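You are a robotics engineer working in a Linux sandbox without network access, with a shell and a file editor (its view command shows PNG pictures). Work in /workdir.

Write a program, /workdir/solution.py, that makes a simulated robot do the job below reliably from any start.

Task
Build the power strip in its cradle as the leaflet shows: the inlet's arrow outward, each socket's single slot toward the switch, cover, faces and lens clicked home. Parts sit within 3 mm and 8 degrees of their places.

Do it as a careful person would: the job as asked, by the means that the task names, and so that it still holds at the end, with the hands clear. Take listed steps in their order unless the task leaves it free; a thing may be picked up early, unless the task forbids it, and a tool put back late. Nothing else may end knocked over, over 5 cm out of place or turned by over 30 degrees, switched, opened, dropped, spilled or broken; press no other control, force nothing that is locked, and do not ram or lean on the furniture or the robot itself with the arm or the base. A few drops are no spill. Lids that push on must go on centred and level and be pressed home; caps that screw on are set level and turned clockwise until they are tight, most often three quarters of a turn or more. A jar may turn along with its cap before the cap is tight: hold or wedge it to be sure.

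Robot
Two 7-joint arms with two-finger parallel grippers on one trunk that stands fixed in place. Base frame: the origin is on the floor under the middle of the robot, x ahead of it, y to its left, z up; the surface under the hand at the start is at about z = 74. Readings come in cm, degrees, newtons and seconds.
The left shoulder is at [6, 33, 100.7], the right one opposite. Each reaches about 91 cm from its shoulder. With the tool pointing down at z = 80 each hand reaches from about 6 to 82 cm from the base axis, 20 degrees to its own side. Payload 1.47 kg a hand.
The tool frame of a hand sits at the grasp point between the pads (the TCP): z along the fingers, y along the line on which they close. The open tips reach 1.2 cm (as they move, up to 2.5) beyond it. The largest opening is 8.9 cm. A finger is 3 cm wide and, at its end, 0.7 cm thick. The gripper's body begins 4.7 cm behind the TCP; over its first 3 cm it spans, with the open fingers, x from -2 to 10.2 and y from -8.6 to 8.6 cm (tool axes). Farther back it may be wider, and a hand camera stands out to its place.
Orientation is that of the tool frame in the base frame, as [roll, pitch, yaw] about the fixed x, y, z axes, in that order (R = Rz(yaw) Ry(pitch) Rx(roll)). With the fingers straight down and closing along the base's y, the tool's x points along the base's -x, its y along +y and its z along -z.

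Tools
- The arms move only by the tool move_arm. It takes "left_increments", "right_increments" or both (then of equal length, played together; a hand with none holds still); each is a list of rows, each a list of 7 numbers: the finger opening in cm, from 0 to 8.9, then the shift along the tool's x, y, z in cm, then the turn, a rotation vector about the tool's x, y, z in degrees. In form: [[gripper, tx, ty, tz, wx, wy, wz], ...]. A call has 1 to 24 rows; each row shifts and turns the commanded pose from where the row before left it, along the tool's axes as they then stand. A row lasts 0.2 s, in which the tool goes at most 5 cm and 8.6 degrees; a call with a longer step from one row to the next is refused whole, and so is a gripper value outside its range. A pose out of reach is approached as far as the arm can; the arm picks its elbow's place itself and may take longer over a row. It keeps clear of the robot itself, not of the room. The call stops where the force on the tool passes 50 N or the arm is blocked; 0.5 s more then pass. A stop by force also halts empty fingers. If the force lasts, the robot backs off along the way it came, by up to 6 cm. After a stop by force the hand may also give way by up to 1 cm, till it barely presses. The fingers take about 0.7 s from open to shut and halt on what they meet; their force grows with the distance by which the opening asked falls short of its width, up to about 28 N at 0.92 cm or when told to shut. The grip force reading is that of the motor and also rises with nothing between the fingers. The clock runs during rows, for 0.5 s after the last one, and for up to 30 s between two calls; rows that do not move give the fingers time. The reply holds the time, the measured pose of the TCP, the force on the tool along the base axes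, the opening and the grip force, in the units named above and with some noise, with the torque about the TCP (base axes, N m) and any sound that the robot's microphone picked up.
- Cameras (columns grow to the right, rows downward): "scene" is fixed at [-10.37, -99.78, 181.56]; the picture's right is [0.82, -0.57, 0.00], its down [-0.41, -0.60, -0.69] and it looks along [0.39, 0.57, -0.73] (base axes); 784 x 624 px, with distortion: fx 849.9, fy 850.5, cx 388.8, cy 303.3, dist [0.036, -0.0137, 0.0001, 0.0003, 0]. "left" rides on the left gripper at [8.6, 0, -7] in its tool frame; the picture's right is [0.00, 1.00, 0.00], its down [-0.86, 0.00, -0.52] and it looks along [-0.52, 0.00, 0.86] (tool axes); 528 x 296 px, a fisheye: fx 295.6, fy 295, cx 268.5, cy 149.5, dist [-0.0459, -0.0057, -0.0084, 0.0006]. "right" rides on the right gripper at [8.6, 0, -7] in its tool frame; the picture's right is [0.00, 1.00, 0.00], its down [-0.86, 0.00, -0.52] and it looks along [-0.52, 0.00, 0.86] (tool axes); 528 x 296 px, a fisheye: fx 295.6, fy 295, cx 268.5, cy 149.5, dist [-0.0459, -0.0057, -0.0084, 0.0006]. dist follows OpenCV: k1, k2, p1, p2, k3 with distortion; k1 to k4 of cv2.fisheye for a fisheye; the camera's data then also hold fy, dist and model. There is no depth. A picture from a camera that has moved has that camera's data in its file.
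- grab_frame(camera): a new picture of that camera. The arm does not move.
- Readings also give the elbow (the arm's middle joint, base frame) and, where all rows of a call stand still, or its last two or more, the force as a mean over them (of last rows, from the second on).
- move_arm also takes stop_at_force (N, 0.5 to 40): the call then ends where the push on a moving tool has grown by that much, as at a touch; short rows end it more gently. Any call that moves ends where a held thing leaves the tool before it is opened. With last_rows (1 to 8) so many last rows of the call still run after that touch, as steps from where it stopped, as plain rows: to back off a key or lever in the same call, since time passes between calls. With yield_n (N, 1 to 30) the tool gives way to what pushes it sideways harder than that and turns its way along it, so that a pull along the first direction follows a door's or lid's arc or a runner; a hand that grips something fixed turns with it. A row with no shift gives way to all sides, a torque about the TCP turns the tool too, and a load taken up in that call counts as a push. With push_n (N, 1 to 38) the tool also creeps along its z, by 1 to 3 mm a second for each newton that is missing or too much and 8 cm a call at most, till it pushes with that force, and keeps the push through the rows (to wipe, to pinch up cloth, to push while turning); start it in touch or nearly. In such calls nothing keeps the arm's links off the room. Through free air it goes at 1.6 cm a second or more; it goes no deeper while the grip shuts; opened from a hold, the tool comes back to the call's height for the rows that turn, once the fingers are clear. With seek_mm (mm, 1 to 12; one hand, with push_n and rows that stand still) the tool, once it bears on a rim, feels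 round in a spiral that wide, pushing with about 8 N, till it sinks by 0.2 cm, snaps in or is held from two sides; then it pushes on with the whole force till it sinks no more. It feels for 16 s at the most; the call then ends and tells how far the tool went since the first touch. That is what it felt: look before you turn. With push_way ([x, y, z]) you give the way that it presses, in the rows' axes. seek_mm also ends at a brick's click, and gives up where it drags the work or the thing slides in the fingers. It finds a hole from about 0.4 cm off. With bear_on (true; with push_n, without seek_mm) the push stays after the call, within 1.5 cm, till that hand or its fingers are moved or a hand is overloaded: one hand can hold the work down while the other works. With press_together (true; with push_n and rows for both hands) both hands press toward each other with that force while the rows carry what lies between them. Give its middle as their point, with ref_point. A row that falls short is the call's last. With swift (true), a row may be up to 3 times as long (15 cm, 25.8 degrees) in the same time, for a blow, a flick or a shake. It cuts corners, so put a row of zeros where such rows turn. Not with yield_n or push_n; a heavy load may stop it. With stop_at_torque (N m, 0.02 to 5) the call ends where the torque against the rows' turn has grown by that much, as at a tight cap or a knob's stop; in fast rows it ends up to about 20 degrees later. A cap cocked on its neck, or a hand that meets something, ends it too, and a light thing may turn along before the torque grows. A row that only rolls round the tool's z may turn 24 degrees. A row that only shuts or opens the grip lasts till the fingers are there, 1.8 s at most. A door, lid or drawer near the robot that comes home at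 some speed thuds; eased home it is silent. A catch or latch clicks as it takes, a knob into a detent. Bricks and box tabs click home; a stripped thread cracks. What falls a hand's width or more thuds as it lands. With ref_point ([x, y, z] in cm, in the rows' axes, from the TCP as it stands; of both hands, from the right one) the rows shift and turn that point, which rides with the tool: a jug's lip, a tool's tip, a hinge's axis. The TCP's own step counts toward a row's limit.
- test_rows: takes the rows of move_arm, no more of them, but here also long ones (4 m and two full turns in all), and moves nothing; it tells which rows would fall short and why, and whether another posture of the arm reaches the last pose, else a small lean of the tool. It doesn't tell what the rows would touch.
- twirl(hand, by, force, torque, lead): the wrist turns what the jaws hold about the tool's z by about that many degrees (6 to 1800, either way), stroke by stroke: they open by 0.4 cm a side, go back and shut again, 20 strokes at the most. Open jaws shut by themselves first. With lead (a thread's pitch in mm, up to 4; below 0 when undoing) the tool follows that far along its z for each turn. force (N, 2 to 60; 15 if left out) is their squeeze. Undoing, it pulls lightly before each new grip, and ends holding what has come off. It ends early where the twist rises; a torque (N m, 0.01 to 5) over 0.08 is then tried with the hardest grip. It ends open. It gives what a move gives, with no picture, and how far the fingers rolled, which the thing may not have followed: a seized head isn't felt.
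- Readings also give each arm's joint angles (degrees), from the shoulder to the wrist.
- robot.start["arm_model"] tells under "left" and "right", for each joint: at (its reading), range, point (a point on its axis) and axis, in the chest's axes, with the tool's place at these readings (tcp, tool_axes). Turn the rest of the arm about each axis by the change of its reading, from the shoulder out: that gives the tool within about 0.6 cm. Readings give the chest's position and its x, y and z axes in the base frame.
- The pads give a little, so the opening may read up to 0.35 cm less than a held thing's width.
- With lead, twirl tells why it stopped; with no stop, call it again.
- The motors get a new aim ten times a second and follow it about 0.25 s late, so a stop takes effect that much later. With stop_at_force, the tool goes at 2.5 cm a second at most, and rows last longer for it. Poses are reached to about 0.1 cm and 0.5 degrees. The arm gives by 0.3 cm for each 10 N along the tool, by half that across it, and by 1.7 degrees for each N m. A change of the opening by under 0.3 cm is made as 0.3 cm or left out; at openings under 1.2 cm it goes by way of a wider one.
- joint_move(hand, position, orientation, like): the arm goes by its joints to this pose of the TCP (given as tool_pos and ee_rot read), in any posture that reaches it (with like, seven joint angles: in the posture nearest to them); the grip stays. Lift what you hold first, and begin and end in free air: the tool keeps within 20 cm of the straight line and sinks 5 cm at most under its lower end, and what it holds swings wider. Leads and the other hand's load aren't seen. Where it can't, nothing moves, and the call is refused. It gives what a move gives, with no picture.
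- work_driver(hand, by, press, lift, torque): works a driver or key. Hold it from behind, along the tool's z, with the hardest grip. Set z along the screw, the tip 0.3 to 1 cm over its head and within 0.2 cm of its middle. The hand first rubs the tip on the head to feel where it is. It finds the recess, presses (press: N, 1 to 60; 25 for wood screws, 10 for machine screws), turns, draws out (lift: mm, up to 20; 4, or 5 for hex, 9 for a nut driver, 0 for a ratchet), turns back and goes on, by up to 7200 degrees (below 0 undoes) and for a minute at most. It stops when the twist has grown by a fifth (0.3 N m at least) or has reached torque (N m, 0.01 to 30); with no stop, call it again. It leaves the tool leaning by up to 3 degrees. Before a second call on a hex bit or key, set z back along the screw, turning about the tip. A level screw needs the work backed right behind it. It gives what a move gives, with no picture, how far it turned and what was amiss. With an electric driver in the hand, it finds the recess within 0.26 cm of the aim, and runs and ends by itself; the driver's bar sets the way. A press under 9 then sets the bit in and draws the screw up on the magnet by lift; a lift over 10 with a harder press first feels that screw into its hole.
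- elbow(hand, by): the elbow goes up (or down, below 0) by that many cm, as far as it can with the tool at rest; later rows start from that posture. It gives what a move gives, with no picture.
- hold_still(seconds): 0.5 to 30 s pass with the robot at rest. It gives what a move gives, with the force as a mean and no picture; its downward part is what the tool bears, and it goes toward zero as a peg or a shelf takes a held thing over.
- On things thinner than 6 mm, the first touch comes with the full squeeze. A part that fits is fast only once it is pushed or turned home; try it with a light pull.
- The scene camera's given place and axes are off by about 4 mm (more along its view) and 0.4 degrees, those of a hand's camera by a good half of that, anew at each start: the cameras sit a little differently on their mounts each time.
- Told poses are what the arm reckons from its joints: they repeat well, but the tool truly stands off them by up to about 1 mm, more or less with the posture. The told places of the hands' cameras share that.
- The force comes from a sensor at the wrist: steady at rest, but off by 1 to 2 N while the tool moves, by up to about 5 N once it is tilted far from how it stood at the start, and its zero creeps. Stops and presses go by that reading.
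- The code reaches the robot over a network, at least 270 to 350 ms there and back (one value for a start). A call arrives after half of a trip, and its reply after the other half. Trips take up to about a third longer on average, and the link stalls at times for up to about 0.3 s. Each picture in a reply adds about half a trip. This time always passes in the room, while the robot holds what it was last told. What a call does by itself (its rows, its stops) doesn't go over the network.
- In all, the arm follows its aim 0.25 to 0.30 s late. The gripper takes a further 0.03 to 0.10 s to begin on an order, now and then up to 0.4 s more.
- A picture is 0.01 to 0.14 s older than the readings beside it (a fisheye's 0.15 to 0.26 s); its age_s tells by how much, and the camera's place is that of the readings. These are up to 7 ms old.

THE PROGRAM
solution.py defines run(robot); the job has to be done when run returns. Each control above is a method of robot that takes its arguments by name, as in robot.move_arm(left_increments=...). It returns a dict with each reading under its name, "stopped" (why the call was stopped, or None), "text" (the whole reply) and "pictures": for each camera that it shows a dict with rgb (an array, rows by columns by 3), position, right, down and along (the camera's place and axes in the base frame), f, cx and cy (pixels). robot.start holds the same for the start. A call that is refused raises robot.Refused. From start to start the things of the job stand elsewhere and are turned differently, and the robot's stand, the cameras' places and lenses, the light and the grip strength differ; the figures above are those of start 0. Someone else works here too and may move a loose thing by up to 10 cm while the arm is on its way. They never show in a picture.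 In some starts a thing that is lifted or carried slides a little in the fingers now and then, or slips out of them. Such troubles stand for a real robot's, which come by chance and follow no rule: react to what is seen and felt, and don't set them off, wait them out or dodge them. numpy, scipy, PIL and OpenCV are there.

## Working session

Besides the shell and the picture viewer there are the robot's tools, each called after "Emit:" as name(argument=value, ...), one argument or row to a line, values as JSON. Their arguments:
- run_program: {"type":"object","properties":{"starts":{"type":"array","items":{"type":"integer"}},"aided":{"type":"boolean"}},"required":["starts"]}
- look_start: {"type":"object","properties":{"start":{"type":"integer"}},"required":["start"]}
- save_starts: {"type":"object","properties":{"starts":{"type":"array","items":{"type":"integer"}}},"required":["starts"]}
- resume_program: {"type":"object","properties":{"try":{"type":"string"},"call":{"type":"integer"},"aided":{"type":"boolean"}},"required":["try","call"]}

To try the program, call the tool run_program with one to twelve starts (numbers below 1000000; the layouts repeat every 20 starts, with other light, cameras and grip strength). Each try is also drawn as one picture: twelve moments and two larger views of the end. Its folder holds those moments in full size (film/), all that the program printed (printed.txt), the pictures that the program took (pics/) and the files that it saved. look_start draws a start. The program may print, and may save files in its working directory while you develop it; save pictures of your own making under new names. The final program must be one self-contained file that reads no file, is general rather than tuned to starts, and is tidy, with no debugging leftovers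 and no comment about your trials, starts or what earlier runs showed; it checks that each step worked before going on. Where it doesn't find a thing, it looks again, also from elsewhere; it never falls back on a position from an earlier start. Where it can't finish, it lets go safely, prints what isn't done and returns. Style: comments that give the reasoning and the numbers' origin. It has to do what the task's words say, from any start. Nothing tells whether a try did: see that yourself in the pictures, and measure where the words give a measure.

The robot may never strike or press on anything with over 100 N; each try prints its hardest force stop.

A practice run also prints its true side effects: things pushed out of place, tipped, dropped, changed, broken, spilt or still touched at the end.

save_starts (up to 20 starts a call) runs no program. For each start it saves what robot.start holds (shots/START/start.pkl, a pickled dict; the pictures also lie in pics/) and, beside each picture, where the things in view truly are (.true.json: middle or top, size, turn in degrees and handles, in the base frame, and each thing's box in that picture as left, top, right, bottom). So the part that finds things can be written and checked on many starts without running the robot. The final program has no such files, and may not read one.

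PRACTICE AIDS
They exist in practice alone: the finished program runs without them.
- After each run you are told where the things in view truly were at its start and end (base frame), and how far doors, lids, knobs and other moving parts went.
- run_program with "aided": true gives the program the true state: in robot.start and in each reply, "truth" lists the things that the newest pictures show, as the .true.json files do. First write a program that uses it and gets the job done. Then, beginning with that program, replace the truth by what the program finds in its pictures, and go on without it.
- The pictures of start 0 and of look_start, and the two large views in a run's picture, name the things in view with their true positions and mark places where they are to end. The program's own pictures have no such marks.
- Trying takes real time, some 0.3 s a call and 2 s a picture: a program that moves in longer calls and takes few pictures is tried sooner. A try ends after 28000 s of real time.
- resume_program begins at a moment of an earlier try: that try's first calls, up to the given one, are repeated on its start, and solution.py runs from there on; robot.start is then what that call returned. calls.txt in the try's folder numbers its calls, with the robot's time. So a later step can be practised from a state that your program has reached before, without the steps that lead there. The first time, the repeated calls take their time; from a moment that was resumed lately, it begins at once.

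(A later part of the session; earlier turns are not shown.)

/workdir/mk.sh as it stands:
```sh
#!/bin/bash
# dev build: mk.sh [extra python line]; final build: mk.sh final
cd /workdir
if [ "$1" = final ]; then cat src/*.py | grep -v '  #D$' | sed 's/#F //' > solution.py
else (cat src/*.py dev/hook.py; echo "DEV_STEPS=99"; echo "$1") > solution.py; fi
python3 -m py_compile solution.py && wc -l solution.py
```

```bash
cd /workdir && cat src/f_bench.py src/g_hands.py
```

```text
# --------------------------------------------------------------------------------------------------
# What is known of the table
# --------------------------------------------------------------------------------------------------

class Bench:
    CELL = 0.5
    SPOTS = np.dstack(np.meshgrid(np.arange(0, 125, CELL), np.arange(-100, 100, CELL), indexing="ij"))

    def __init__(self, level):
        self.level = level
        self.things = []
        self.bare = np.zeros(self.SPOTS.shape[:2], bool)  # where the table top has been seen
        self.stands = []  # tall things that are not of the kit, as shapes in the base frame
        self.upset = None  # the kind of part that may lie toppled, since one has fallen or gone missing

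    def all_of(self, kind):
        return [t for t in self.things if t.kind.part is kind]

    def loose(self, kind):
        return [t for t in self.all_of(kind) if t.loose]

    def note(self, view, afresh=None):
        """Bring the list of things up to date with a picture; afresh is one to be found anew in it."""
        top = TopView(view, self.level)
        uv = top.cast(np.dstack([self.SPOTS, np.full(self.bare.shape, self.level)])).astype(np.float32)
        self.bare |= cv2.remap(top.labels, uv, None, cv2.INTER_NEAREST) == TABLE
        doubted = []
        for thing in sorted(self.things, key=lambda t: t.loose):
            distance, long = norm(thing.middle - top.eye), thing.kind.length > 9
            if thing.loose and top.covers(thing):
                match = top.match(thing)
                if match.in_view > (0.3 if long else 0.9) and match.table > 0.45:
                    self.things.remove(thing)
                    dbg("gone", thing.kind.name, thing.middle, match[:-1])  #D
                    continue
                if not long and match.in_view > 0.99 and distance < (9 if thing is afresh else 0.75) * thing.seen_from:
                    self.things.remove(thing)
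                    doubted.append(thing)
                    continue
            top.take(thing)
        # Long things take long to look for, so that is done only while one is missing.
        kinds = [k for k in (CRADLE, SHELL, COVER, RAIL) if len(self.all_of(k)) < k.count]
        kinds += [RACK] * (RAIL in kinds and not self.all_of(REST))
        for thing in top.find(kinds + list(SMALL_KINDS) + (self.upset.toppled if self.upset else [])):
            self.add(thing, view)
        self.things += [t for t in doubted if t is not afresh and all(norm(t.middle - u.middle) > 2 for u in self.things)]
        dbg_view("note", view, self.things)  #D

    def add(self, thing, view):
        if thing.kind is RACK:
            self.things.append(Thing(REST, thing.pose, thing.seen_from))
            rails = [fit_thing(Thing(RAIL, thing.pose @ T, thing.seen_from), view) for T in ON_REST]
            self.things += [rail for rail in rails if shows(view, rail)]
        elif all(norm(thing.middle - t.middle) > 1.2 for t in self.things):
            thing.doubtful = bool(self.upset and self.upset.toppled and self.upset.telltale & thing.kind.telltale)
            self.things.append(thing)

    def identify(self, thing, views):
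        """Put in the thing's place what pictures from all round show it to be, if anything."""
        self.things.remove(thing)
        top = TopView(views[0], self.level)
        for other in self.things:
            top.take(other)
        kinds = [k for k in [*SMALL_KINDS, RAIL, *self.upset.toppled]
                 if k.telltale & self.upset.telltale and (k.length > 9) == (thing.kind.length > 9)]
        guesses = [Thing(k, top.best_match(k, top.cast(thing.middle)).thing.pose) for k in kinds]
        best = sharpened(guesses or [Thing(thing.kind, thing.pose)], [view.behind(self.things) for view in views])
        for v in views: dbg_view("identify", v, [best])  #D
        if shows(views[0].behind(self.things), best):
            self.things.append(best)

    def mark_stands(self):
        """Any large piece of the table that nothing of the kit accounts for is taken for the leaflet's stand.

        It gets the stand's 35 cm of height, and leans away from the robot by 14 degrees (the stand's is 17).
        """
        unknown = np.zeros(self.bare.shape, np.uint8)
        seen = cv2.morphologyEx(self.bare.astype(np.uint8), cv2.MORPH_OPEN, np.ones((5, 5)))
        cv2.fillConvexPoly(unknown, cv2.convexHull(cv2.findNonZero(seen)), 1)
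        unknown[self.bare] = 0
        for thing in self.things:
            foot = apply(thing.pose, np.vstack(thing.kind.shape.solids))[:, :2] - self.SPOTS[0, 0]
            outline = cv2.convexHull((foot[:, ::-1] / self.CELL).round().astype(np.int32))
            cv2.fillConvexPoly(unknown, outline, 0)
            cv2.polylines(unknown, [outline], True, 0, 3)
        count, number = cv2.connectedComponents(cv2.morphologyEx(unknown, cv2.MORPH_OPEN, np.ones((15, 15))))
        self.stands = []
        for n in range(1, count):
            foot = self.SPOTS[number == n]
            hull = ConvexHull(foot)
            lengths = norm(np.diff(foot[hull.simplices], axis=1)[:, 0], axis=1)
            front = hull.equations[np.argmax(-lengths * hull.equations[:, 0])]
            foot = foot[hull.vertices]
            depth = -(foot @ front[:2] + front[2])
            crest = foot - np.maximum(35 * np.tan(np.radians(14)) - depth, 0)[:, None] * front[:2]
            solid = np.vstack([np.insert(foot, 2, self.level, axis=1), np.insert(crest, 2, self.level + 35, axis=1)])
            self.stands.append(Shape([solid], step=1.0))
            dbg("stand", foot.tolist(), front)  #D

    def table(self):
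        """The map of bare table, without the specks in it."""
        return cv2.morphologyEx(self.bare.astype(np.uint8), cv2.MORPH_CLOSE, np.ones((3, 3)))

    def clear_for(self, kind, pose, but=None):
        """Whether such a thing would lie wholly on bare table there, 2 cm from all else."""
        cells = ((apply(pose, kind.shape.points)[:, :2] - self.SPOTS[0, 0]) / self.CELL).round().astype(int)
        return (((cells >= 0) & (cells < self.bare.shape)).all() and self.table()[tuple(cells.T)].all()
                and self.room(kind.shape, pose, [but]) >= 2.0)

    def room_to_stands(self, shape, pose):
        return min([2.0] + [gap(stand, np.eye(4), shape, pose) for stand in self.stands])

    def room(self, shape, pose, skip=()):
        """How far a shape at that pose is from the nearest thing, up to 2 cm."""
        points = apply(pose, shape.points)
        low = points[points[:, 2] < self.level + 8]  # nothing of the kit stands higher
        near = [t for t in self.things if t not in skip
                and norm(low - t.middle, axis=1).min(initial=99) < 0.75 * t.kind.length + 2]
        return min([self.room_to_stands(shape, pose)] + [gap(t.kind.shape, t.pose, shape, pose) for t in near])


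# --------------------------------------------------------------------------------------------------
# Moving the hands about over the table, and taking stock of it
# --------------------------------------------------------------------------------------------------

TOUCH = 6.0  # newtons; the force reading is off by up to 2 while the tool moves
CLEAR = 7.0  # travelling height of the lowest point; the switch in the strip stands 5.5 cm high
DOWN = 31.0  # the lean at which a hand's camera looks straight down


class Hands:
    def __init__(self, robot):
        self.arms = [Arm(robot, "right"), Arm(robot, "left")]
        self.bench = Bench(74.0)  # the task's rough height, until a touch has measured it
        self.working = None  # the arm that is over the table; the other one waits at its side

    def bodies(self, arm, T):
        """The hand and what it holds, as (shape, pose), with the tool at T."""
        load = [(arm.load[0].kind.shape, T @ arm.load[1])] if arm.load else []
        return [(hand_shape(round(arm.opening if not load else arm.width, 1)), T)] + load

    def raised(self, arm, T, height=CLEAR):
        lowest = min(apply(pose, shape.points)[:, 2].min() for shape, pose in self.bodies(arm, T))
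        return shift(z=max(0.0, self.bench.level + height - lowest)) @ T

    def route(self, arm, start, end):
        """A way between two raised poses, or None. Where the leaflet is in the way or a lean would
        overtax the wrist, the hand first draws in toward its shoulder and comes upright."""

        def drawn_in(T, by):
            way = (arm.kinematics.shoulder - T[:3, 3]) * (1, 1, 0)
            spot = T[:3, 3] + way * min(by / norm(way), max(0.0, 1 - 30 / norm(way)))
            return [self.raised(arm, tool_pose(spot, heading(T), lean_of(T) * (by < 15)))] * (by > 0)

        def room(T):
            return min(self.bench.room_to_stands(*body) for body in self.bodies(arm, T))

        need = min(1.5, room(start) - 0.15, room(end) - 0.15)
        for first, last in sorted(itertools.product((0, 8, 16, 30), repeat=2), key=sum):
            stops = [start] + drawn_in(start, first) + drawn_in(end, last) + [end]
            path = sum((arm.course(a, b) for a, b in zip(stops, stops[1:])), [])
            if all(room(T) > need for T in path) and all(arm.kinematics.reaches(T, 0.3) for T in path[1::2]):
                return path
        return None

    def travel(self, arm, T):
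        """Straight up, then across to over T. One arm at a time works over the table."""
        if self.working not in (None, arm):
            self.park()
        self.working = arm
        start = self.raised(arm, arm.aim)
        if start[2, 3] > arm.aim[2, 3] + 0.3:
            arm.go(between(arm.aim, start, 2.5))
        path = self.route(arm, arm.aim, self.raised(arm, T))
        if path is None:
            raise Trouble(f"there is no free way for the {arm.hand} hand")
        start = arm.aim
        stopped = arm.play(path)
        arm.lift_elbow()
        if stopped:
            arm.go(arm.course(arm.aim, start))
            raise Trouble(f"the {arm.hand} hand was stopped: {stopped}")

    def waiting_pose(self, arm):
        spot = arm.kinematics.shoulder + (27, 17 * arm.side, 0)
        return tool_pose((spot[0], spot[1], self.bench.level + 32), arm.kinematics.azimuth(shift(*spot)) + 180)

    def park(self):
        if self.working:
            self.travel(self.working, self.waiting_pose(self.working))
        self.working = None

    def look_from(self, arm, T):
        self.travel(arm, T)
        if arm.aim[2, 3] > T[2, 3] + 0.5 and arm.sink(T, TOUCH) > 0.4:
            raise Trouble("the hand met something on its way down to look")
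        return arm.look()

    def viewpoint(self, arm, point, distance, around, lean):
        """The tool's pose that has the point in the middle of the picture, or None if it cannot be there.

        around is the hand's heading, counted from where its camera is on the shoulder's side.
        """
        T = tool_pose((0, 0, 0), arm.kinematics.azimuth(shift(*point)) + around, lean)
        T = shift(*(point - apply(T @ arm.mount, (0, 0, distance)))) @ T
        free = self.bench.room(hand_shape(OPEN), T) > 1.5
        return T if free and arm.kinematics.reaches(T) and arm.kinematics.reaches(self.raised(arm, T)) else None

    def survey(self):
        """Pictures straight down from 48 cm, where the fingertips pass over anything up to 35 cm high."""
        views = []
        for arm in self.arms:
            arm.opening = OPEN
            arm.rise(max(0.0, self.bench.level + 38 - arm.pose[2, 3]))
        for arm in sorted(self.arms, key=lambda a: -a.side * a.pose[1, 3]):
            arm.swing(shift(z=6) @ self.waiting_pose(arm))
        for arm in self.arms[::-1]:
            # The fingers hide the near third of a picture, so one covers 32 cm along x and 80 along y.
            for x, y in ([(x, 27) for x in (27, 47, 67)] if arm.side > 0 else
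                         [(x, -42) for x in (27, 47, 67)] + [(x, -10) for x in (67, 47, 27)]):
                point = np.array([x, y, self.bench.level])
                around = 180 - arm.kinematics.azimuth(shift(*point))
                T = self.viewpoint(arm, point, 48, around, DOWN if x > 30 else 15)
                if T is not None:
                    views.append(self.look_from(arm, T))
                    self.bench.note(views[-1])
        self.bench.mark_stands()
        return views

    def look_at(self, point, distance, yaws, leans):
        """A picture with the point in its middle, by the nearer hand if it can; None if neither can."""
        arms = sorted(self.arms, key=lambda a: norm(a.kinematics.shoulder - point) - 15 * (a is self.working))
        for arm, lean, yaw in itertools.product(arms, leans, yaws):
            T = self.viewpoint(arm, point, distance, yaw - arm.kinematics.azimuth(shift(*point)), lean)
            if T is not None:
                arm.opening = OPEN
                return self.look_from(arm, T)
        return None

    def resolve_doubts(self):
        """From one side a toppled part may be a plain box, so it is looked at over all four corners."""
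        for thing in [t for t in self.bench.things if t.doubtful]:
            yaws = sorted((heading(thing.pose) + np.array([45, 135, 225, 315])) % 360)
            views = [self.look_at(thing.middle, 18 + 6 * (thing.kind.length > 9), [yaw], (-10, 5, 20)) for yaw in yaws]
            thing.doubtful = False
            if any(views):
                self.bench.identify(thing, list(filter(None, views)))

    def search(self, kind, near):
        """Look for one more thing of the kind from 30 cm, in ever wider rings round a place."""
        known, self.bench.upset = len(self.bench.all_of(kind)), kind
        grid = [np.array([x, y]) for x in (32, 50, 68, 82) for y in range(-70, 71, 20)]
        spots = [near[:2] + step for step in ((0, 0), (-8, 0), (8, 0))]
        for spot in spots + sorted(grid, key=lambda spot: norm(spot - near[:2])):
            view = self.look_at(np.append(spot, self.bench.level), 30 + 8 * (kind.length > 9),
                                (180, 150, 210, 120, 240, 60, 300), (DOWN, 0, 55))
            if view:
                self.bench.note(view)
                self.resolve_doubts()
            if len(self.bench.all_of(kind)) > known:
                return
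        raise Trouble(f"no {kind.name} was found")

    def touch_level(self, arm, cradle):
        """The table's height, from a touch of the shut fingertips on the cradle's plate."""
        spot = apply(cradle.pose, (-6, 0, PLATE + tip_reach(0)))
        T = tool_pose(spot, arm.kinematics.azimuth(shift(*spot)) + 180)
        arm.opening = 0.0
        self.travel(arm, T)
        arm.sink(shift(z=1.0) @ T, TOUCH)
        high = arm.sink(T, 3.0, beyond=1.0, step=0.1)
        dbg("level", arm.hand, high, arm.force)  #D
        arm.rise(3.0)
        arm.opening = OPEN
        if abs(high) > 0.8:
            raise Trouble("the cradle's plate was not felt")
        return self.bench.level + high

    def calibrate(self, arm, cradle, views):
        """Find how the camera truly sits on the hand, from the cradle seen from several sides and heights."""
        views = [v for v in views if v.arm is arm]
        for end, rounds in ((-14, (90, 180, 270)), (14, (240, 120))):
            for around in rounds:
                T = self.viewpoint(arm, apply(cradle.pose, (end, 0, PLATE)), 15.5, around, 0)
                if T is not None:
                    views.append(self.look_from(arm, T))

        def placed(x):
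            return cradle.moved([x[6], x[7], 0, 0, 0, x[8]])

        terms = [(v, CRADLE.shape, lambda x, told=v.told: inv(told @ twist(x[:6])) @ placed(x)) for v in views]
        x, fit = fit_edges(terms, [0.3] * 6 + [0.5, 0.5, 1.0])  # the task puts the mounting within 3 mm, 0.3 degrees
        arm.lens, cradle.pose = x[:6], placed(x)
        dbg("calibrated", arm.hand, x, fit, len(views), cradle.pose[:3, 3], heading(cradle.pose))  #D
        for v in views: dbg_view("cal", v, [cradle])  #D

    def take_stock(self):
        """Find everything, then measure the table's height and the cameras, and go over the pictures again."""
        views = self.survey()
        if not self.bench.all_of(CRADLE):
            self.search(CRADLE, np.array([50.0, 0.0]))
        cradle = self.bench.all_of(CRADLE)[0]
        level = self.touch_level(self.arms[0], cradle)
        cradle.pose = shift(z=level - self.bench.level) @ cradle.pose
        for arm in self.arms[::-1]:
            self.calibrate(arm, cradle, views)
        self.bench = Bench(level)
        self.bench.things.append(cradle)
        for view in views:
            self.bench.note(view)
        self.bench.mark_stands()
        dbg_things(self.bench.things)  #D
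        return cradle
```

```bash
cd /workdir && cat src/h_plan.py
```

```text
# --------------------------------------------------------------------------------------------------
# Choosing a hand and a grasp
# --------------------------------------------------------------------------------------------------

# A way to end a move: with this grasp (the tool's pose in the part's frame) the part can be brought to goal.
Ending = collections.namedtuple("Ending", "cost arm grasp width goal action")
Plan = collections.namedtuple("Plan", Ending._fields + ("thing", "opening"))
RELEASE = 0.7  # how much the fingers open to let go
STEEP = 63.0  # the most that the hand can lean with its tips on the table and its body clear of it
MIDDLE = np.array([45.0, 0.0])  # between the shoulders, where both hands reach well


def grasp_pose(kind, grip, flip, lean):
    """The tool's pose in the part's frame, with the part in the middle of the piece of pad that reaches it."""
    angle, width, height, along = grip
    side, tilt = (1 if lean >= 0 else -1), np.radians(max(abs(lean), 0.01))
    half = min(kind.shape.high[2] - height, 2.5) / 2
    middle = (min(half / np.tan(tilt), 3 / np.cos(tilt) - half * np.tan(tilt)) - half * np.tan(tilt)) / 2
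    return (shift(along) @ turn(z=angle + flip) @ shift(side * middle, 0, height) @ turn(y=180 + lean)
            @ shift(1.5 * side, 0, -tip_reach(width)))


def lowest(shape, pose):
    return apply(pose, np.vstack(shape.solids))[:, 2].min()


class Planner(Hands):
    def hand_room(self, arm, T, opening, thing=None):
        """The room round the hand at T and on its way down to there; below zero if it cannot be there."""
        if not (arm.kinematics.reaches(T) and arm.kinematics.reaches(shift(z=CLEAR) @ T)):
            return -1.0
        return self.bench.room(hand_shape(round(opening, 1)), T, [thing])

    def free_spots(self, near, kind):
        """Places on bare table, 4 cm apart, the nearest first."""
        room = cv2.distanceTransform(self.bench.table(), cv2.DIST_L2, 3) * Bench.CELL
        spots = Bench.SPOTS[::8, ::8][room[::8, ::8] > 3.5 + (kind.length > 9)]
        return np.insert(spots[np.argsort(norm(spots - near[:2], axis=1))], 2, self.bench.level, axis=1)

    def insertions(self, kind, target):
        """The endings that put the part in its place."""
        found = []
        for lean, arm, (n, grip), flip in itertools.product((0, 8, -8, 16, -16), self.arms, enumerate(kind.grips), (0, 180)):
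            grasp = grasp_pose(kind, grip, flip, lean)
            goals = [target @ turn(z=360 * i / kind.turns) for i in range(kind.turns)]
            goals = [g for g in goals if self.hand_room(arm, g @ grasp, grip[1] + RELEASE) > 0.03]
            if goals:
                # The more the camera faces away from the shoulder, the freer the wrist.
                goal = max(goals, key=lambda g: abs(wrap(heading(g @ grasp) - arm.kinematics.azimuth(g))))
                cost = 0.2 * abs(lean) + 0.3 * n * (kind is not LENS) + 0.5 * (arm is not self.working)
                found.append(Ending(cost, arm, grasp, grip[1], goal, "insert"))
        return found

    def tippings(self, kind):
        """The endings that turn a toppled part by a quarter toward its feet.

        It is taken with the hand leaning back, and set down with the hand leaning steeply forward. The
        pad's lower corner is put 0.25 cm short of the side that comes down, so that it stays off the
        table. A pad leaning back far would miss a small part, which therefore falls the last 14 degrees.
        """
        found = []
        for arm, (angle, width, height, _) in itertools.product(self.arms, kind.grips):
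            length = kind.size[angle // 90 % 2]
            lean = -25 if length > 2.5 else -13
            corner = shift(length / 2 - 0.25, 0, min(height, 0.4) + 3 * np.sin(np.radians(-lean)))
            grasp = turn(z=angle) @ corner @ turn(y=180 + lean) @ shift(1.5, 0, -tip_reach(width))
            for spot, around in itertools.product(self.free_spots(MIDDLE, kind)[:80], (90, 270, 120, 240)):
                goal = tool_pose((0, 0, 0), arm.kinematics.azimuth(shift(*spot)) + around, STEEP) @ inv(grasp)
                goal = shift(*spot - (*apply(goal, kind.middle)[:2], lowest(kind.shape, goal))) @ goal
                if self.hand_room(arm, goal @ grasp, width + RELEASE) > 1.0 and self.bench.clear_for(kind, goal):
                    found.append(Ending(0.0, arm, grasp, width, goal, "tip"))
                    break
        return found

    def taker(self, giver, rail, insertions):
        """How the other hand can take the rail out of the giver's fingers to its place, or None."""
        for ending in sorted(insertions, key=lambda e: e.cost):
            for pose in (rail, rail @ turn(z=180)):
                T = pose @ ending.grasp
                if (ending.arm is not giver.arm and self.hand_room(ending.arm, T, 2.2) > 1.0
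                        and gap(hand_shape(2.2), T, hand_shape(giver.width), giver.goal @ giver.grasp) > 1.0):
                    return Plan(*ending, Thing(RAIL, pose), 2.2)
        return None

    def handovers(self, kind, insertions):
        """The endings for a rail that lies flat: no hand can both get it off the table and stand it up.

        One hand takes it near an end and rolls over till it is on edge, with the wrist out to its own
        side, high enough for the hand's 8.6 cm of half width to clear the strip.
        """
        found = []
        for arm in self.arms:
            grasp = grasp_pose(kind, (0, kind.size[1], 0.1, 7.5 * arm.side), 90 + 90 * arm.side, 0)
            for spot in self.free_spots(MIDDLE, kind)[:40]:
                level = tool_pose(spot + (7.5, 0, 16), 180)
                rolled = [level @ turn(x=-arm.side * a) for a in (0, 40, 80, 90)]
                ending = Ending(0.0, arm, grasp, kind.size[1], rolled[-1] @ inv(grasp), "hand over")
                if (all(self.hand_room(arm, T, OPEN) > 1.5 for T in rolled[:-1])
                        and self.taker(ending, ending.goal @ kind.lie, insertions)):
                    found.append(ending)
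                    break
        return found

    def pick_plan(self, thing, ending):
        """The ending with the way to take the thing up for it, or None."""
        for spare, cost in ((1.8, 0.0), (0.9, 1.0)):
            room = self.hand_room(ending.arm, thing.pose @ ending.grasp, ending.width + spare, thing)
            if room > 0.1:
                return Plan(ending.cost + cost + 4 * max(0.0, 0.6 - room), *ending[1:], thing, ending.width + spare)
        return None

    def direct_plan(self, thing, endings, limit=np.inf):
        """The cheapest way to carry the thing straight to one of the endings, or None."""
        best = None
        for ending in sorted(endings, key=lambda e: e.cost):
            plan = ending.cost < limit and self.pick_plan(thing, ending)
            if plan and plan.cost < limit:
                best, limit = plan, plan.cost
        return best

    def relay_plan(self, thing, endings):
        """A way to set the thing down on the table where a hand can take it on to one of the endings, or None."""
        kind, picks = thing.kind, []
        for lean in (0, 10, -10, 20, -20, 30, -30, 40, 50):
            for arm, (angle, width, height, along), flip in itertools.product(self.arms, kind.grips + kind.spare_grips, (0, 180)):
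                grasp = grasp_pose(kind, (angle, width, min(height, max(0.25, kind.size[2] - 2.0)), along), flip, lean)
                picks.append(self.pick_plan(thing, Ending(0.1 * abs(lean), arm, grasp, width, None, "set down")))
            if sum(map(bool, picks)) > 3:
                break
        picks = sorted(filter(None, picks), key=lambda p: p.cost)[:6]
        for spot in self.free_spots(MIDDLE, kind)[:40 * bool(picks and endings)]:
            for pick, angle in itertools.product(picks, (0, 45, -45, 90, -90, 180)):
                swept = pick.arm.kinematics.azimuth(shift(*spot)) - pick.arm.kinematics.azimuth(thing.pose)
                goal = shift(*spot) @ turn(z=heading(thing.pose) + angle + swept * (kind.length < 9))
                if (self.bench.clear_for(kind, goal, thing)
                        and self.hand_room(pick.arm, goal @ pick.grasp, pick.width + RELEASE, thing) > 0.8):
                    was, thing.pose = thing.pose, goal
                    onward = self.direct_plan(thing, endings, min(e.cost for e in endings) + 1.3)
                    thing.pose = was
                    if onward:
                        return pick._replace(goal=goal)
        return None

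    def plan(self, part, insertions):
        """The next move toward getting one part of this kind into its place. Toppled ones come first."""
        things = self.bench.loose(part)
        kind = next((t.kind for t in things if t.kind is not part), part)
        things = [t for t in things if t.kind is kind]
        endings = insertions if kind is part else self.handovers(kind, insertions) if part is RAIL else self.tippings(kind)
        direct = filter(None, (self.direct_plan(t, endings) for t in things))
        relays = filter(None, (self.relay_plan(t, endings) for t in things))
        plan = min(direct, key=lambda p: p.cost, default=None) or next(relays, None)
        if plan is None:
            raise Trouble(f"no hand can get at the {kind.name}")
        return plan
```

```bash
cd /workdir && cat src/i_job.py
```

```text
# --------------------------------------------------------------------------------------------------
# The job
# --------------------------------------------------------------------------------------------------

# The leaflet's steps: what goes where, in the shell's frame.
STEPS = ([(SHELL, shift())]
         + [(RAIL, shift(RAIL_X, s * RAIL_Y, FLOOR)) for s in SIDES]
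         + [(INLET, shift(INLET_X, 0, FLOOR)), (SWITCH, shift(SWITCH_X, 0, FLOOR)), (RESISTOR, shift(LAMP_X, 0, 1.15))]
         + [(BLOCK, shift(x, 0, FLOOR)) for x in SOCKETS[::-1]]
         + [(SHUTTER, shift(x, 0, FLOOR + 1.7)) for x in SOCKETS[::-1]]
         + [(COVER, shift(0, 0, RIM))]
         + [(FACE, shift(x, 0, RIM + LID - 0.7)) for x in SOCKETS]
         + [(LENS, shift(LAMP_X, 0, RIM + LID - 0.66))])
CLICKS = (COVER, FACE, LENS)
DROP_IN = (SHELL, RESISTOR)  # these have play in their seats; all others are push fits
FIRM = 32.0  # newtons; with the arm's lag the push peaks some 6 N higher, past the 35 N of the tightest fits
TRIES = 6  # for each step
SOFTNESS = 0.07  # cm that the arm stays behind its aim for each newton


class Job(Planner):
    def __init__(self, robot):
        super().__init__(robot)
        self.refused = robot.Refused
        self.done = 0  # how many of the leaflet's steps
        self.strip = None  # the shell's frame: where it is to go, then where it is
        self.last_seen = {}  # for each kind of part, where one went missing

    def look_closely(self, plan):
        """From over the thing. Gives it as now seen, or None if it no longer lies like that."""
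        arm, old = plan.arm, plan.thing
        kind = old.kind
        self.last_seen[kind.part] = old.middle
        arm.opening = plan.opening
        view = self.look_from(arm, self.raised(arm, old.pose @ plan.grasp, CLEAR + 5 * (kind.length > 9)))
        self.bench.note(view, old)
        thing = min(self.bench.loose(kind.part), key=lambda t: norm(t.middle - old.middle), default=None)
        if thing is None or thing.kind is not kind or thing.doubtful or norm(thing.middle - old.middle) > 2.5:
            return None
        thing.pose = fit_thing(thing, view, 0.4).pose
        dbg_view("close", view, [thing])  #D
        dbg("close", kind.name, thing.middle, heading(thing.pose), edge_support(view, thing).mean())  #D
        if not shows(view, thing):
            self.bench.things.remove(thing)
            return None
        period = 360 / kind.turns  # of the ways round that look alike, the one it was planned with
        thing.pose = thing.pose @ turn(z=period * round(wrap(heading(old.pose) - heading(thing.pose)) / period))
        return thing if abs(wrap(heading(old.pose) - heading(thing.pose))) < 12 else None

    def grasp(self, plan):
        """Shut the fingers on the thing between them."""
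        arm, thing = plan.arm, plan.thing
        arm.grip(plan.width - 1.2)
        self.bench.things.remove(thing)
        width = arm.width
        if not -0.45 < width - plan.width < 0.25:
            arm.grip(max(plan.opening, width + RELEASE))
            raise Trouble(f"the fingers shut to {width:.1f} cm on the {thing.kind.name}")
        # The pads square the part up and centre it; along them it stays where it stood.
        x = untwist(inv(arm.pose) @ thing.pose @ plan.grasp)
        arm.load = thing, twist([x[0], 0, x[2], 0, x[4], 0]) @ inv(plan.grasp)
        arm.held_width, arm.snapped = width, False
        dbg("held", arm.width, x)  #D

    def pick(self, plan):
        arm, thing = plan.arm, plan.thing
        T = thing.pose @ plan.grasp
        if norm((arm.aim - T)[:2, 3]) > 1.0 or norm(untwist(inv(arm.aim) @ T)[3:]) > 4:
            self.travel(arm, T)
        if arm.sink(T, TOUCH) > 0.3:
            raise Trouble(f"the fingers met something beside the {thing.kind.name}")
        view = arm.look()
        seen = fit_thing(thing, view, 0.2)
        dbg_view("bottom", view, [seen])  #D
        dbg("bottom", seen.middle - thing.middle, heading(seen.pose) - heading(thing.pose), edge_support(view, seen).mean())  #D
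        if not shows(view, seen):
            raise Trouble(f"the {thing.kind.name} is not between the fingers")
        thing.pose = seen.pose
        T = thing.pose @ plan.grasp
        if norm((arm.pose - T)[:3, 3]) > 0.2:
            arm.go([shift(z=0.3) @ T, T])
        self.grasp(plan)

    def strip_offset(self, view):
        """How far the strip shows from where it is reckoned to be: the arm's own error, and the shell's play."""
        fixed = [t for t in self.bench.things if not t.loose]
        marks = [t for t in fixed if t.kind is not CRADLE]
        if sum(len(edge_support(view.behind(u for u in fixed if u is not t), t)) for t in marks) < 40:
            marks = fixed
        centre, back = shift(*view.tool[:3, 3]), inv(view.pose)

        def offset(x):
            return centre @ twist([x[0], x[1], 0, 0, 0, x[2]]) @ inv(centre)

        terms = [(view.behind(u for u in fixed if u is not t), t.kind.shape, lambda x, t=t: back @ offset(x) @ t.pose)
                 for t in marks]
        x, fit = fit_edges(terms, [0.1, 0.1, 0.2])
        dbg("strip", x, fit)  #D
        dbg_terms("strip", view, terms, x)  #D
        return offset(x)

    def sight_load(self, arm, view):
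        """Bring up to date where the part is in the fingers. Gives whether it has stayed as it was taken.

        Sizes that are off by a hair make a small part seem nearer or farther, so only what it has moved
        across the line of sight counts.
        """
        thing, held = arm.load
        middle, back = shift(*apply(held, thing.kind.middle) * (0, 0, 1)), inv(view.pose) @ view.tool
        sight = (middle - inv(back))[:3, 3] * (1, 0, 1)
        sight /= norm(sight)

        def moved(x):
            return middle @ twist(x[:6] + x[6] * np.r_[sight, 0, 0, 0]) @ inv(middle) @ held

        small = thing.kind.length < 9
        terms = [(view, thing.kind.shape, lambda x: back @ moved(x))]
        still, fit = fit_edges(terms, [0.06, 0.05, 0.02, 0.2, 0.3, 0.2, 0.15 if small else 0.02], search=False)
        slid, better = fit_edges(terms, [0.3, 0.05, 0.3, 0.2, 3.0, 0.2, 0.02])
        across = np.cross(sight, slid[:3])[1]
        dbg("load", still, fit, slid, better, "across", across)  #D
        dbg_terms("load", view, terms, slid if better > fit + 0.07 else still)  #D
        if max(fit, better) < 0.3:
            raise Trouble(f"the {thing.kind.name} does not sit right in the fingers")
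        stayed = better < fit + 0.07 or (small and abs(across) < 0.08 and abs(slid[4]) < 3)
        arm.load = thing, moved((still if stayed else slid) * (1, 1, 1, 1, 1, 1, 0))
        return stayed

    def sight(self, arm, goal):
        """The tool's pose that brings the part to its goal in the strip.

        One picture shows both the part in the fingers and the strip under it, so most errors cancel.
        """
        view = arm.look()
        self.sight_load(arm, view)
        thing, held = arm.load
        return self.strip_offset(view.behind([Thing(thing.kind, view.tool @ held)])) @ goal @ inv(held)

    def let_go(self, arm):
        arm.load = None
        arm.grip(arm.width + RELEASE)
        arm.rise(4.0)

    def press(self, arm, T, force=FIRM):
        """Push down toward T till the force is reached. Gives how far above T the tool is then."""
        return arm.sink(T, force, beyond=0.5 + force * SOFTNESS, step=0.25)

    def seat(self, arm, T):
        """Set the part down at T, and push it home if it needs that. Gives how far it is still up, 0 if it is in."""
        kind = arm.load[0].kind
        touched = high = arm.sink(T, TOUCH, beyond=0.8, step=0.3)
        dbg("touch", kind.name, (arm.pose - T)[:3, 3], untwist(arm.pose @ inv(T))[3:], arm.force)  #D
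        if kind not in DROP_IN and touched < 1.2:
            T = shift(*(arm.pose - T)[:2, 3]) @ T  # the seat's bevel has led the hand to the middle
            high = self.press(arm, T, FIRM / 2 if kind is RAIL else FIRM)
            dbg("pressed", kind.name, (arm.pose - T)[:3, 3], untwist(arm.pose @ inv(T))[3:], arm.force)  #D
        return high * (not arm.snapped and high > (0.5 if touched - high > 0.2 or kind is RESISTOR else 0.25))

    def inspect(self, arm, thing):
        """The thing in the strip as a picture shows it, and how far its worst corner is from its place."""
        arm.grip(OPEN)
        view = arm.look()
        others = [t for t in self.bench.things if not t.loose]
        there = Thing(thing.kind, self.strip_offset(view.behind([thing])) @ thing.pose)
        view = view.behind(others)
        seen = fit_thing(there, view, 0.06, 0.25)
        if not shows(view, seen):
            seen = fit_thing(there, view, 0.4, 0.4)
        corners = np.vstack(thing.kind.shape.solids)
        off = norm(apply(seen.pose, corners) - apply(there.pose, corners), axis=1).max()
        dbg("after", untwist(inv(there.pose) @ seen.pose), off, edge_support(view, seen).mean())  #D
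        dbg_view("after", view, [seen])  #D
        return (seen, off) if shows(view, seen) else (None, np.inf)

    def press_top(self, arm, thing):
        """Push the part down with the shut fingertips, which stand over it. Gives how far it is still up."""
        arm.grip(0.0)
        top = thing.pose[2, 3] + thing.kind.shape.high[2]
        T = shift(z=top - lowest(hand_shape(0.0), arm.aim)) @ arm.aim
        high = arm.sink(T, TOUCH, beyond=0.5, step=0.3)
        if high < 1.0:
            high = self.press(arm, T)
        dbg("press_top", high, arm.snapped)  #D
        arm.rise(3.0)
        return high

    def insert(self, plan):
        arm, kind = plan.arm, plan.thing.kind
        hover = shift(z=2.0 + (kind is COVER))
        T = plan.goal @ inv(arm.load[1])
        self.travel(arm, T)
        if arm.sink(hover @ T, TOUCH) > 0.4:
            raise Trouble(f"the {kind.name} met something over its place")
        # The pads centre the part between them, so a miss is most likely along them.
        for nudge in ((0, 0), (0, 0), (0.15, 0), (-0.15, 0), (0, 0.12), (0, -0.12), (0.3, 0), (-0.3, 0)):
            T = self.sight(arm, plan.goal) @ shift(*nudge)
            if not self.seat(arm, T):
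                break
            arm.go(between(arm.aim, hover @ T, 1.0))
        else:
            raise Trouble(f"the {kind.name} does not go into its place")
        self.let_go(arm)
        self.confirm(arm, Thing(kind, plan.goal))

    def confirm(self, arm, thing):
        """Check the part that the hand has just let go in its place, and press it again if in doubt."""
        kind = thing.kind
        seen, off = self.inspect(arm, thing)
        good = off < 0.35 and (arm.snapped or kind not in CLICKS)
        if not good and kind not in DROP_IN + (SWITCH,):  # a push on the switch's top would work its rocker
            good = abs(self.press_top(arm, thing)) < 0.25
        if not good:
            self.bench.things += [seen] * bool(seen)
            raise Trouble(f"the {kind.name} is not home")
        if kind is SHELL:
            thing.pose = self.strip = thing.pose @ twist(untwist(inv(thing.pose) @ seen.pose) * (1, 1, 0, 0, 0, 1))
        thing.loose = False
        self.bench.things.append(thing)

    def set_down(self, arm, goal):
        """Lower what the hand holds till it touches the table, and let go."""
        kind = arm.load[0].kind
        T = goal @ inv(arm.load[1])
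        self.travel(arm, T)
        high = arm.sink(T, TOUCH, beyond=1.5)
        dbg("set down", kind.name, high, arm.force)  #D
        dbg_view("setdown", arm.look(), [])  #D
        self.let_go(arm)
        self.last_seen[kind.part] = goal[:3, 3]

    def put_aside(self, arm):
        """Set what the hand holds on the nearest free place, with the hand turned as it is."""
        thing, held = arm.load
        for spot, angle in itertools.product(self.free_spots(arm.pose[:2, 3], thing.kind)[:150], (0, 45, -45, 90, -90)):
            goal = turn(z=angle) @ arm.pose @ held
            goal = shift(*spot - (*apply(goal, thing.kind.middle)[:2], lowest(thing.kind.shape, goal))) @ goal
            if self.bench.clear_for(thing.kind, goal) and self.hand_room(arm, goal @ inv(held), arm.width + RELEASE) > 1:
                return self.set_down(arm, goal)
        raise Trouble(f"there is no room to put the {thing.kind.name} down")

    def hand_over(self, plan, insertions):
        """Roll the flat rail on edge in the air and pass it to the other hand. Gives that hand's plan."""
        giver = plan.arm
        rolled = plan.goal @ plan.grasp
        level = rolled @ turn(x=90 * giver.side)
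        onward = self.taker(plan, plan.goal @ plan.thing.kind.lie, insertions)
        self.travel(giver, level)
        try:
            giver.go(between(giver.aim, rolled))
            onward.thing.pose = giver.pose @ giver.load[1] @ inv(plan.goal) @ onward.thing.pose
            self.working, onward.arm.opening = onward.arm, onward.opening
            self.travel(onward.arm, shift(z=CLEAR) @ onward.thing.pose @ onward.grasp)
            self.bench.things.append(onward.thing)
            self.pick(onward)
            giver.load = None
            giver.grip(giver.width + 1.5)
        finally:
            self.bench.things = [t for t in self.bench.things if t is not onward.thing]
            if onward.arm.load:  # draw the open fingers off the rail, till there is room to roll back
                away = shift(*-15 * rolled[:3, 2])
                giver.go(between(giver.aim, away @ rolled) + between(away @ rolled, away @ level))
                self.working = giver
                self.park()
                self.working = onward.arm
            else:
                if self.working is onward.arm:
                    self.park()
                self.working = giver
                giver.go(between(giver.aim, level))
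        return onward

    def fit_part(self, part, place):
        """One step of the leaflet, from wherever an earlier attempt has left off."""
        if self.working and self.working.load:
            self.put_aside(self.working)
        insertions = self.insertions(part, self.strip @ place)
        for _ in range(12):
            self.resolve_doubts()
            if len(self.bench.all_of(part)) < part.count:
                self.search(part, self.last_seen.get(part, self.strip[:3, 3]))
                continue
            plan = self.plan(part, insertions)
            dbg("PLAN", plan.thing.kind.name, plan.action, plan.arm.hand, plan.thing.middle, "yaw", heading(plan.thing.pose @ plan.grasp), "lean", lean_of(plan.grasp), plan.width, plan.opening, plan.goal[:3, 3])  #D
            thing = self.look_closely(plan)
            plan = thing and self.pick_plan(thing, Ending(*plan[:6]))
            if not plan:
                continue
            self.pick(plan)
            if plan.action in ("insert", "hand over"):
                return self.insert(plan if plan.action == "insert" else self.hand_over(plan, insertions))
            self.set_down(plan.arm, plan.goal)
            if plan.action == "set down":
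                self.bench.things.append(Thing(thing.kind, plan.goal))
        raise Trouble(f"the {part.name} could not be fitted")

    def attempt(self, action, *arguments):
        """Try again after a setback, up to TRIES times in all."""
        for left in range(TRIES)[::-1]:
            try:
                return action(*arguments)
            except (Trouble, self.refused) as trouble:
                dbg("TROUBLE", trouble)  #D
                if self.working: dbg_view("trouble", self.working.look(), [])  #D
                if not left:
                    raise Trouble(trouble) from None
                print(f"Trying again: {trouble}")
                if self.working and self.done < len(STEPS):
                    self.last_seen[STEPS[self.done][0]] = self.working.pose[:3, 3]
        return None

    def build(self):
        if self.strip is None:  #D
            self.strip = self.attempt(self.take_stock).pose @ shift(z=PLATE)  #D
        #F self.strip = self.attempt(self.take_stock).pose @ shift(z=PLATE)
        while self.done < len(STEPS):
            dbg_state(self)  #D
            if self.done >= DEV_STEPS: return  #D
            self.bench.upset = None
            self.attempt(self.fit_part, *STEPS[self.done])
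            self.done += 1

    def withdraw(self):
        if self.working and self.working.load:
            self.put_aside(self.working)
        self.park()


def run(robot):
    job = Job(robot)
    for action in (job.build, lambda: job.attempt(job.withdraw)):
        try:
            action()
        except Trouble as trouble:
            print(f"Stopped: {trouble}")
    left = collections.Counter(kind.name for kind, _ in STEPS[job.done:])
    print("Not done: " + ", ".join(f"{name} ({n})" for name, n in left.items()) if left else "The strip is built.")
```

```bash
cd /workdir && ./mk.sh && tail -30 runs/018_start8/log.txt | cut -c1-200 | head -5; grep -n -A14 "DEV Trace" runs/018_start8/log.txt | cut -c1-200
```

```text
1880 solution.py
[657] close toppled contact block [32.18  0.06 75.52] 141.9 0.85
[657] PLAN toppled contact block tip right [32.18  0.06 75.52] yaw 141.9 lean -13.0 2.68 4.48 [33.23  7.22 75.01]
    .658 r 24  [33.   -0.58 83.84] off [ 0.14 -0.1   0.16  0.07 -0.12  0.49] F [0.5 0.8 0.1] w 4.45 J [ 43. 131.  54.] 
    .659 r 4  [33.37 -0.78 83.86] off [ 0.2  -0.06  0.18 -0.2  -0.1   0.53] F [0.1 1.  0.1] w 4.45 J [ 41. 136.  72.] 
[660] elbow [  3.5   5.4  41.4 135.5  13.4  43.   72.2] [ 0.17 -0.06  0.2 ] None
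214:DEV Traceback (most recent call last):
215-  File "solution.py", line 1795, in _fit2
216-    goal = _lay(job, thing, n % 4 * 90 * (part is not LENS))
217-  File "solution.py", line 1778, in _lay
218-    job.pick(p); job.set_down(p.arm, p.goal)
219-                 ~~~~~~~~~~~~^^^^^^^^^^^^^^^
220-  File "solution.py", line 1577, in set_down
221-    self.travel(arm, T)
222-    ~~~~~~~~~~~^^^^^^^^
223-  File "solution.py", line 1078, in travel
224-    arm.go(path)
225-    ~~~~~~^^^^^^
226-  File "solution.py", line 866, in go
227-    stopped = self.play(poses, **options)
228-  File "solution.py", line 861, in play
```

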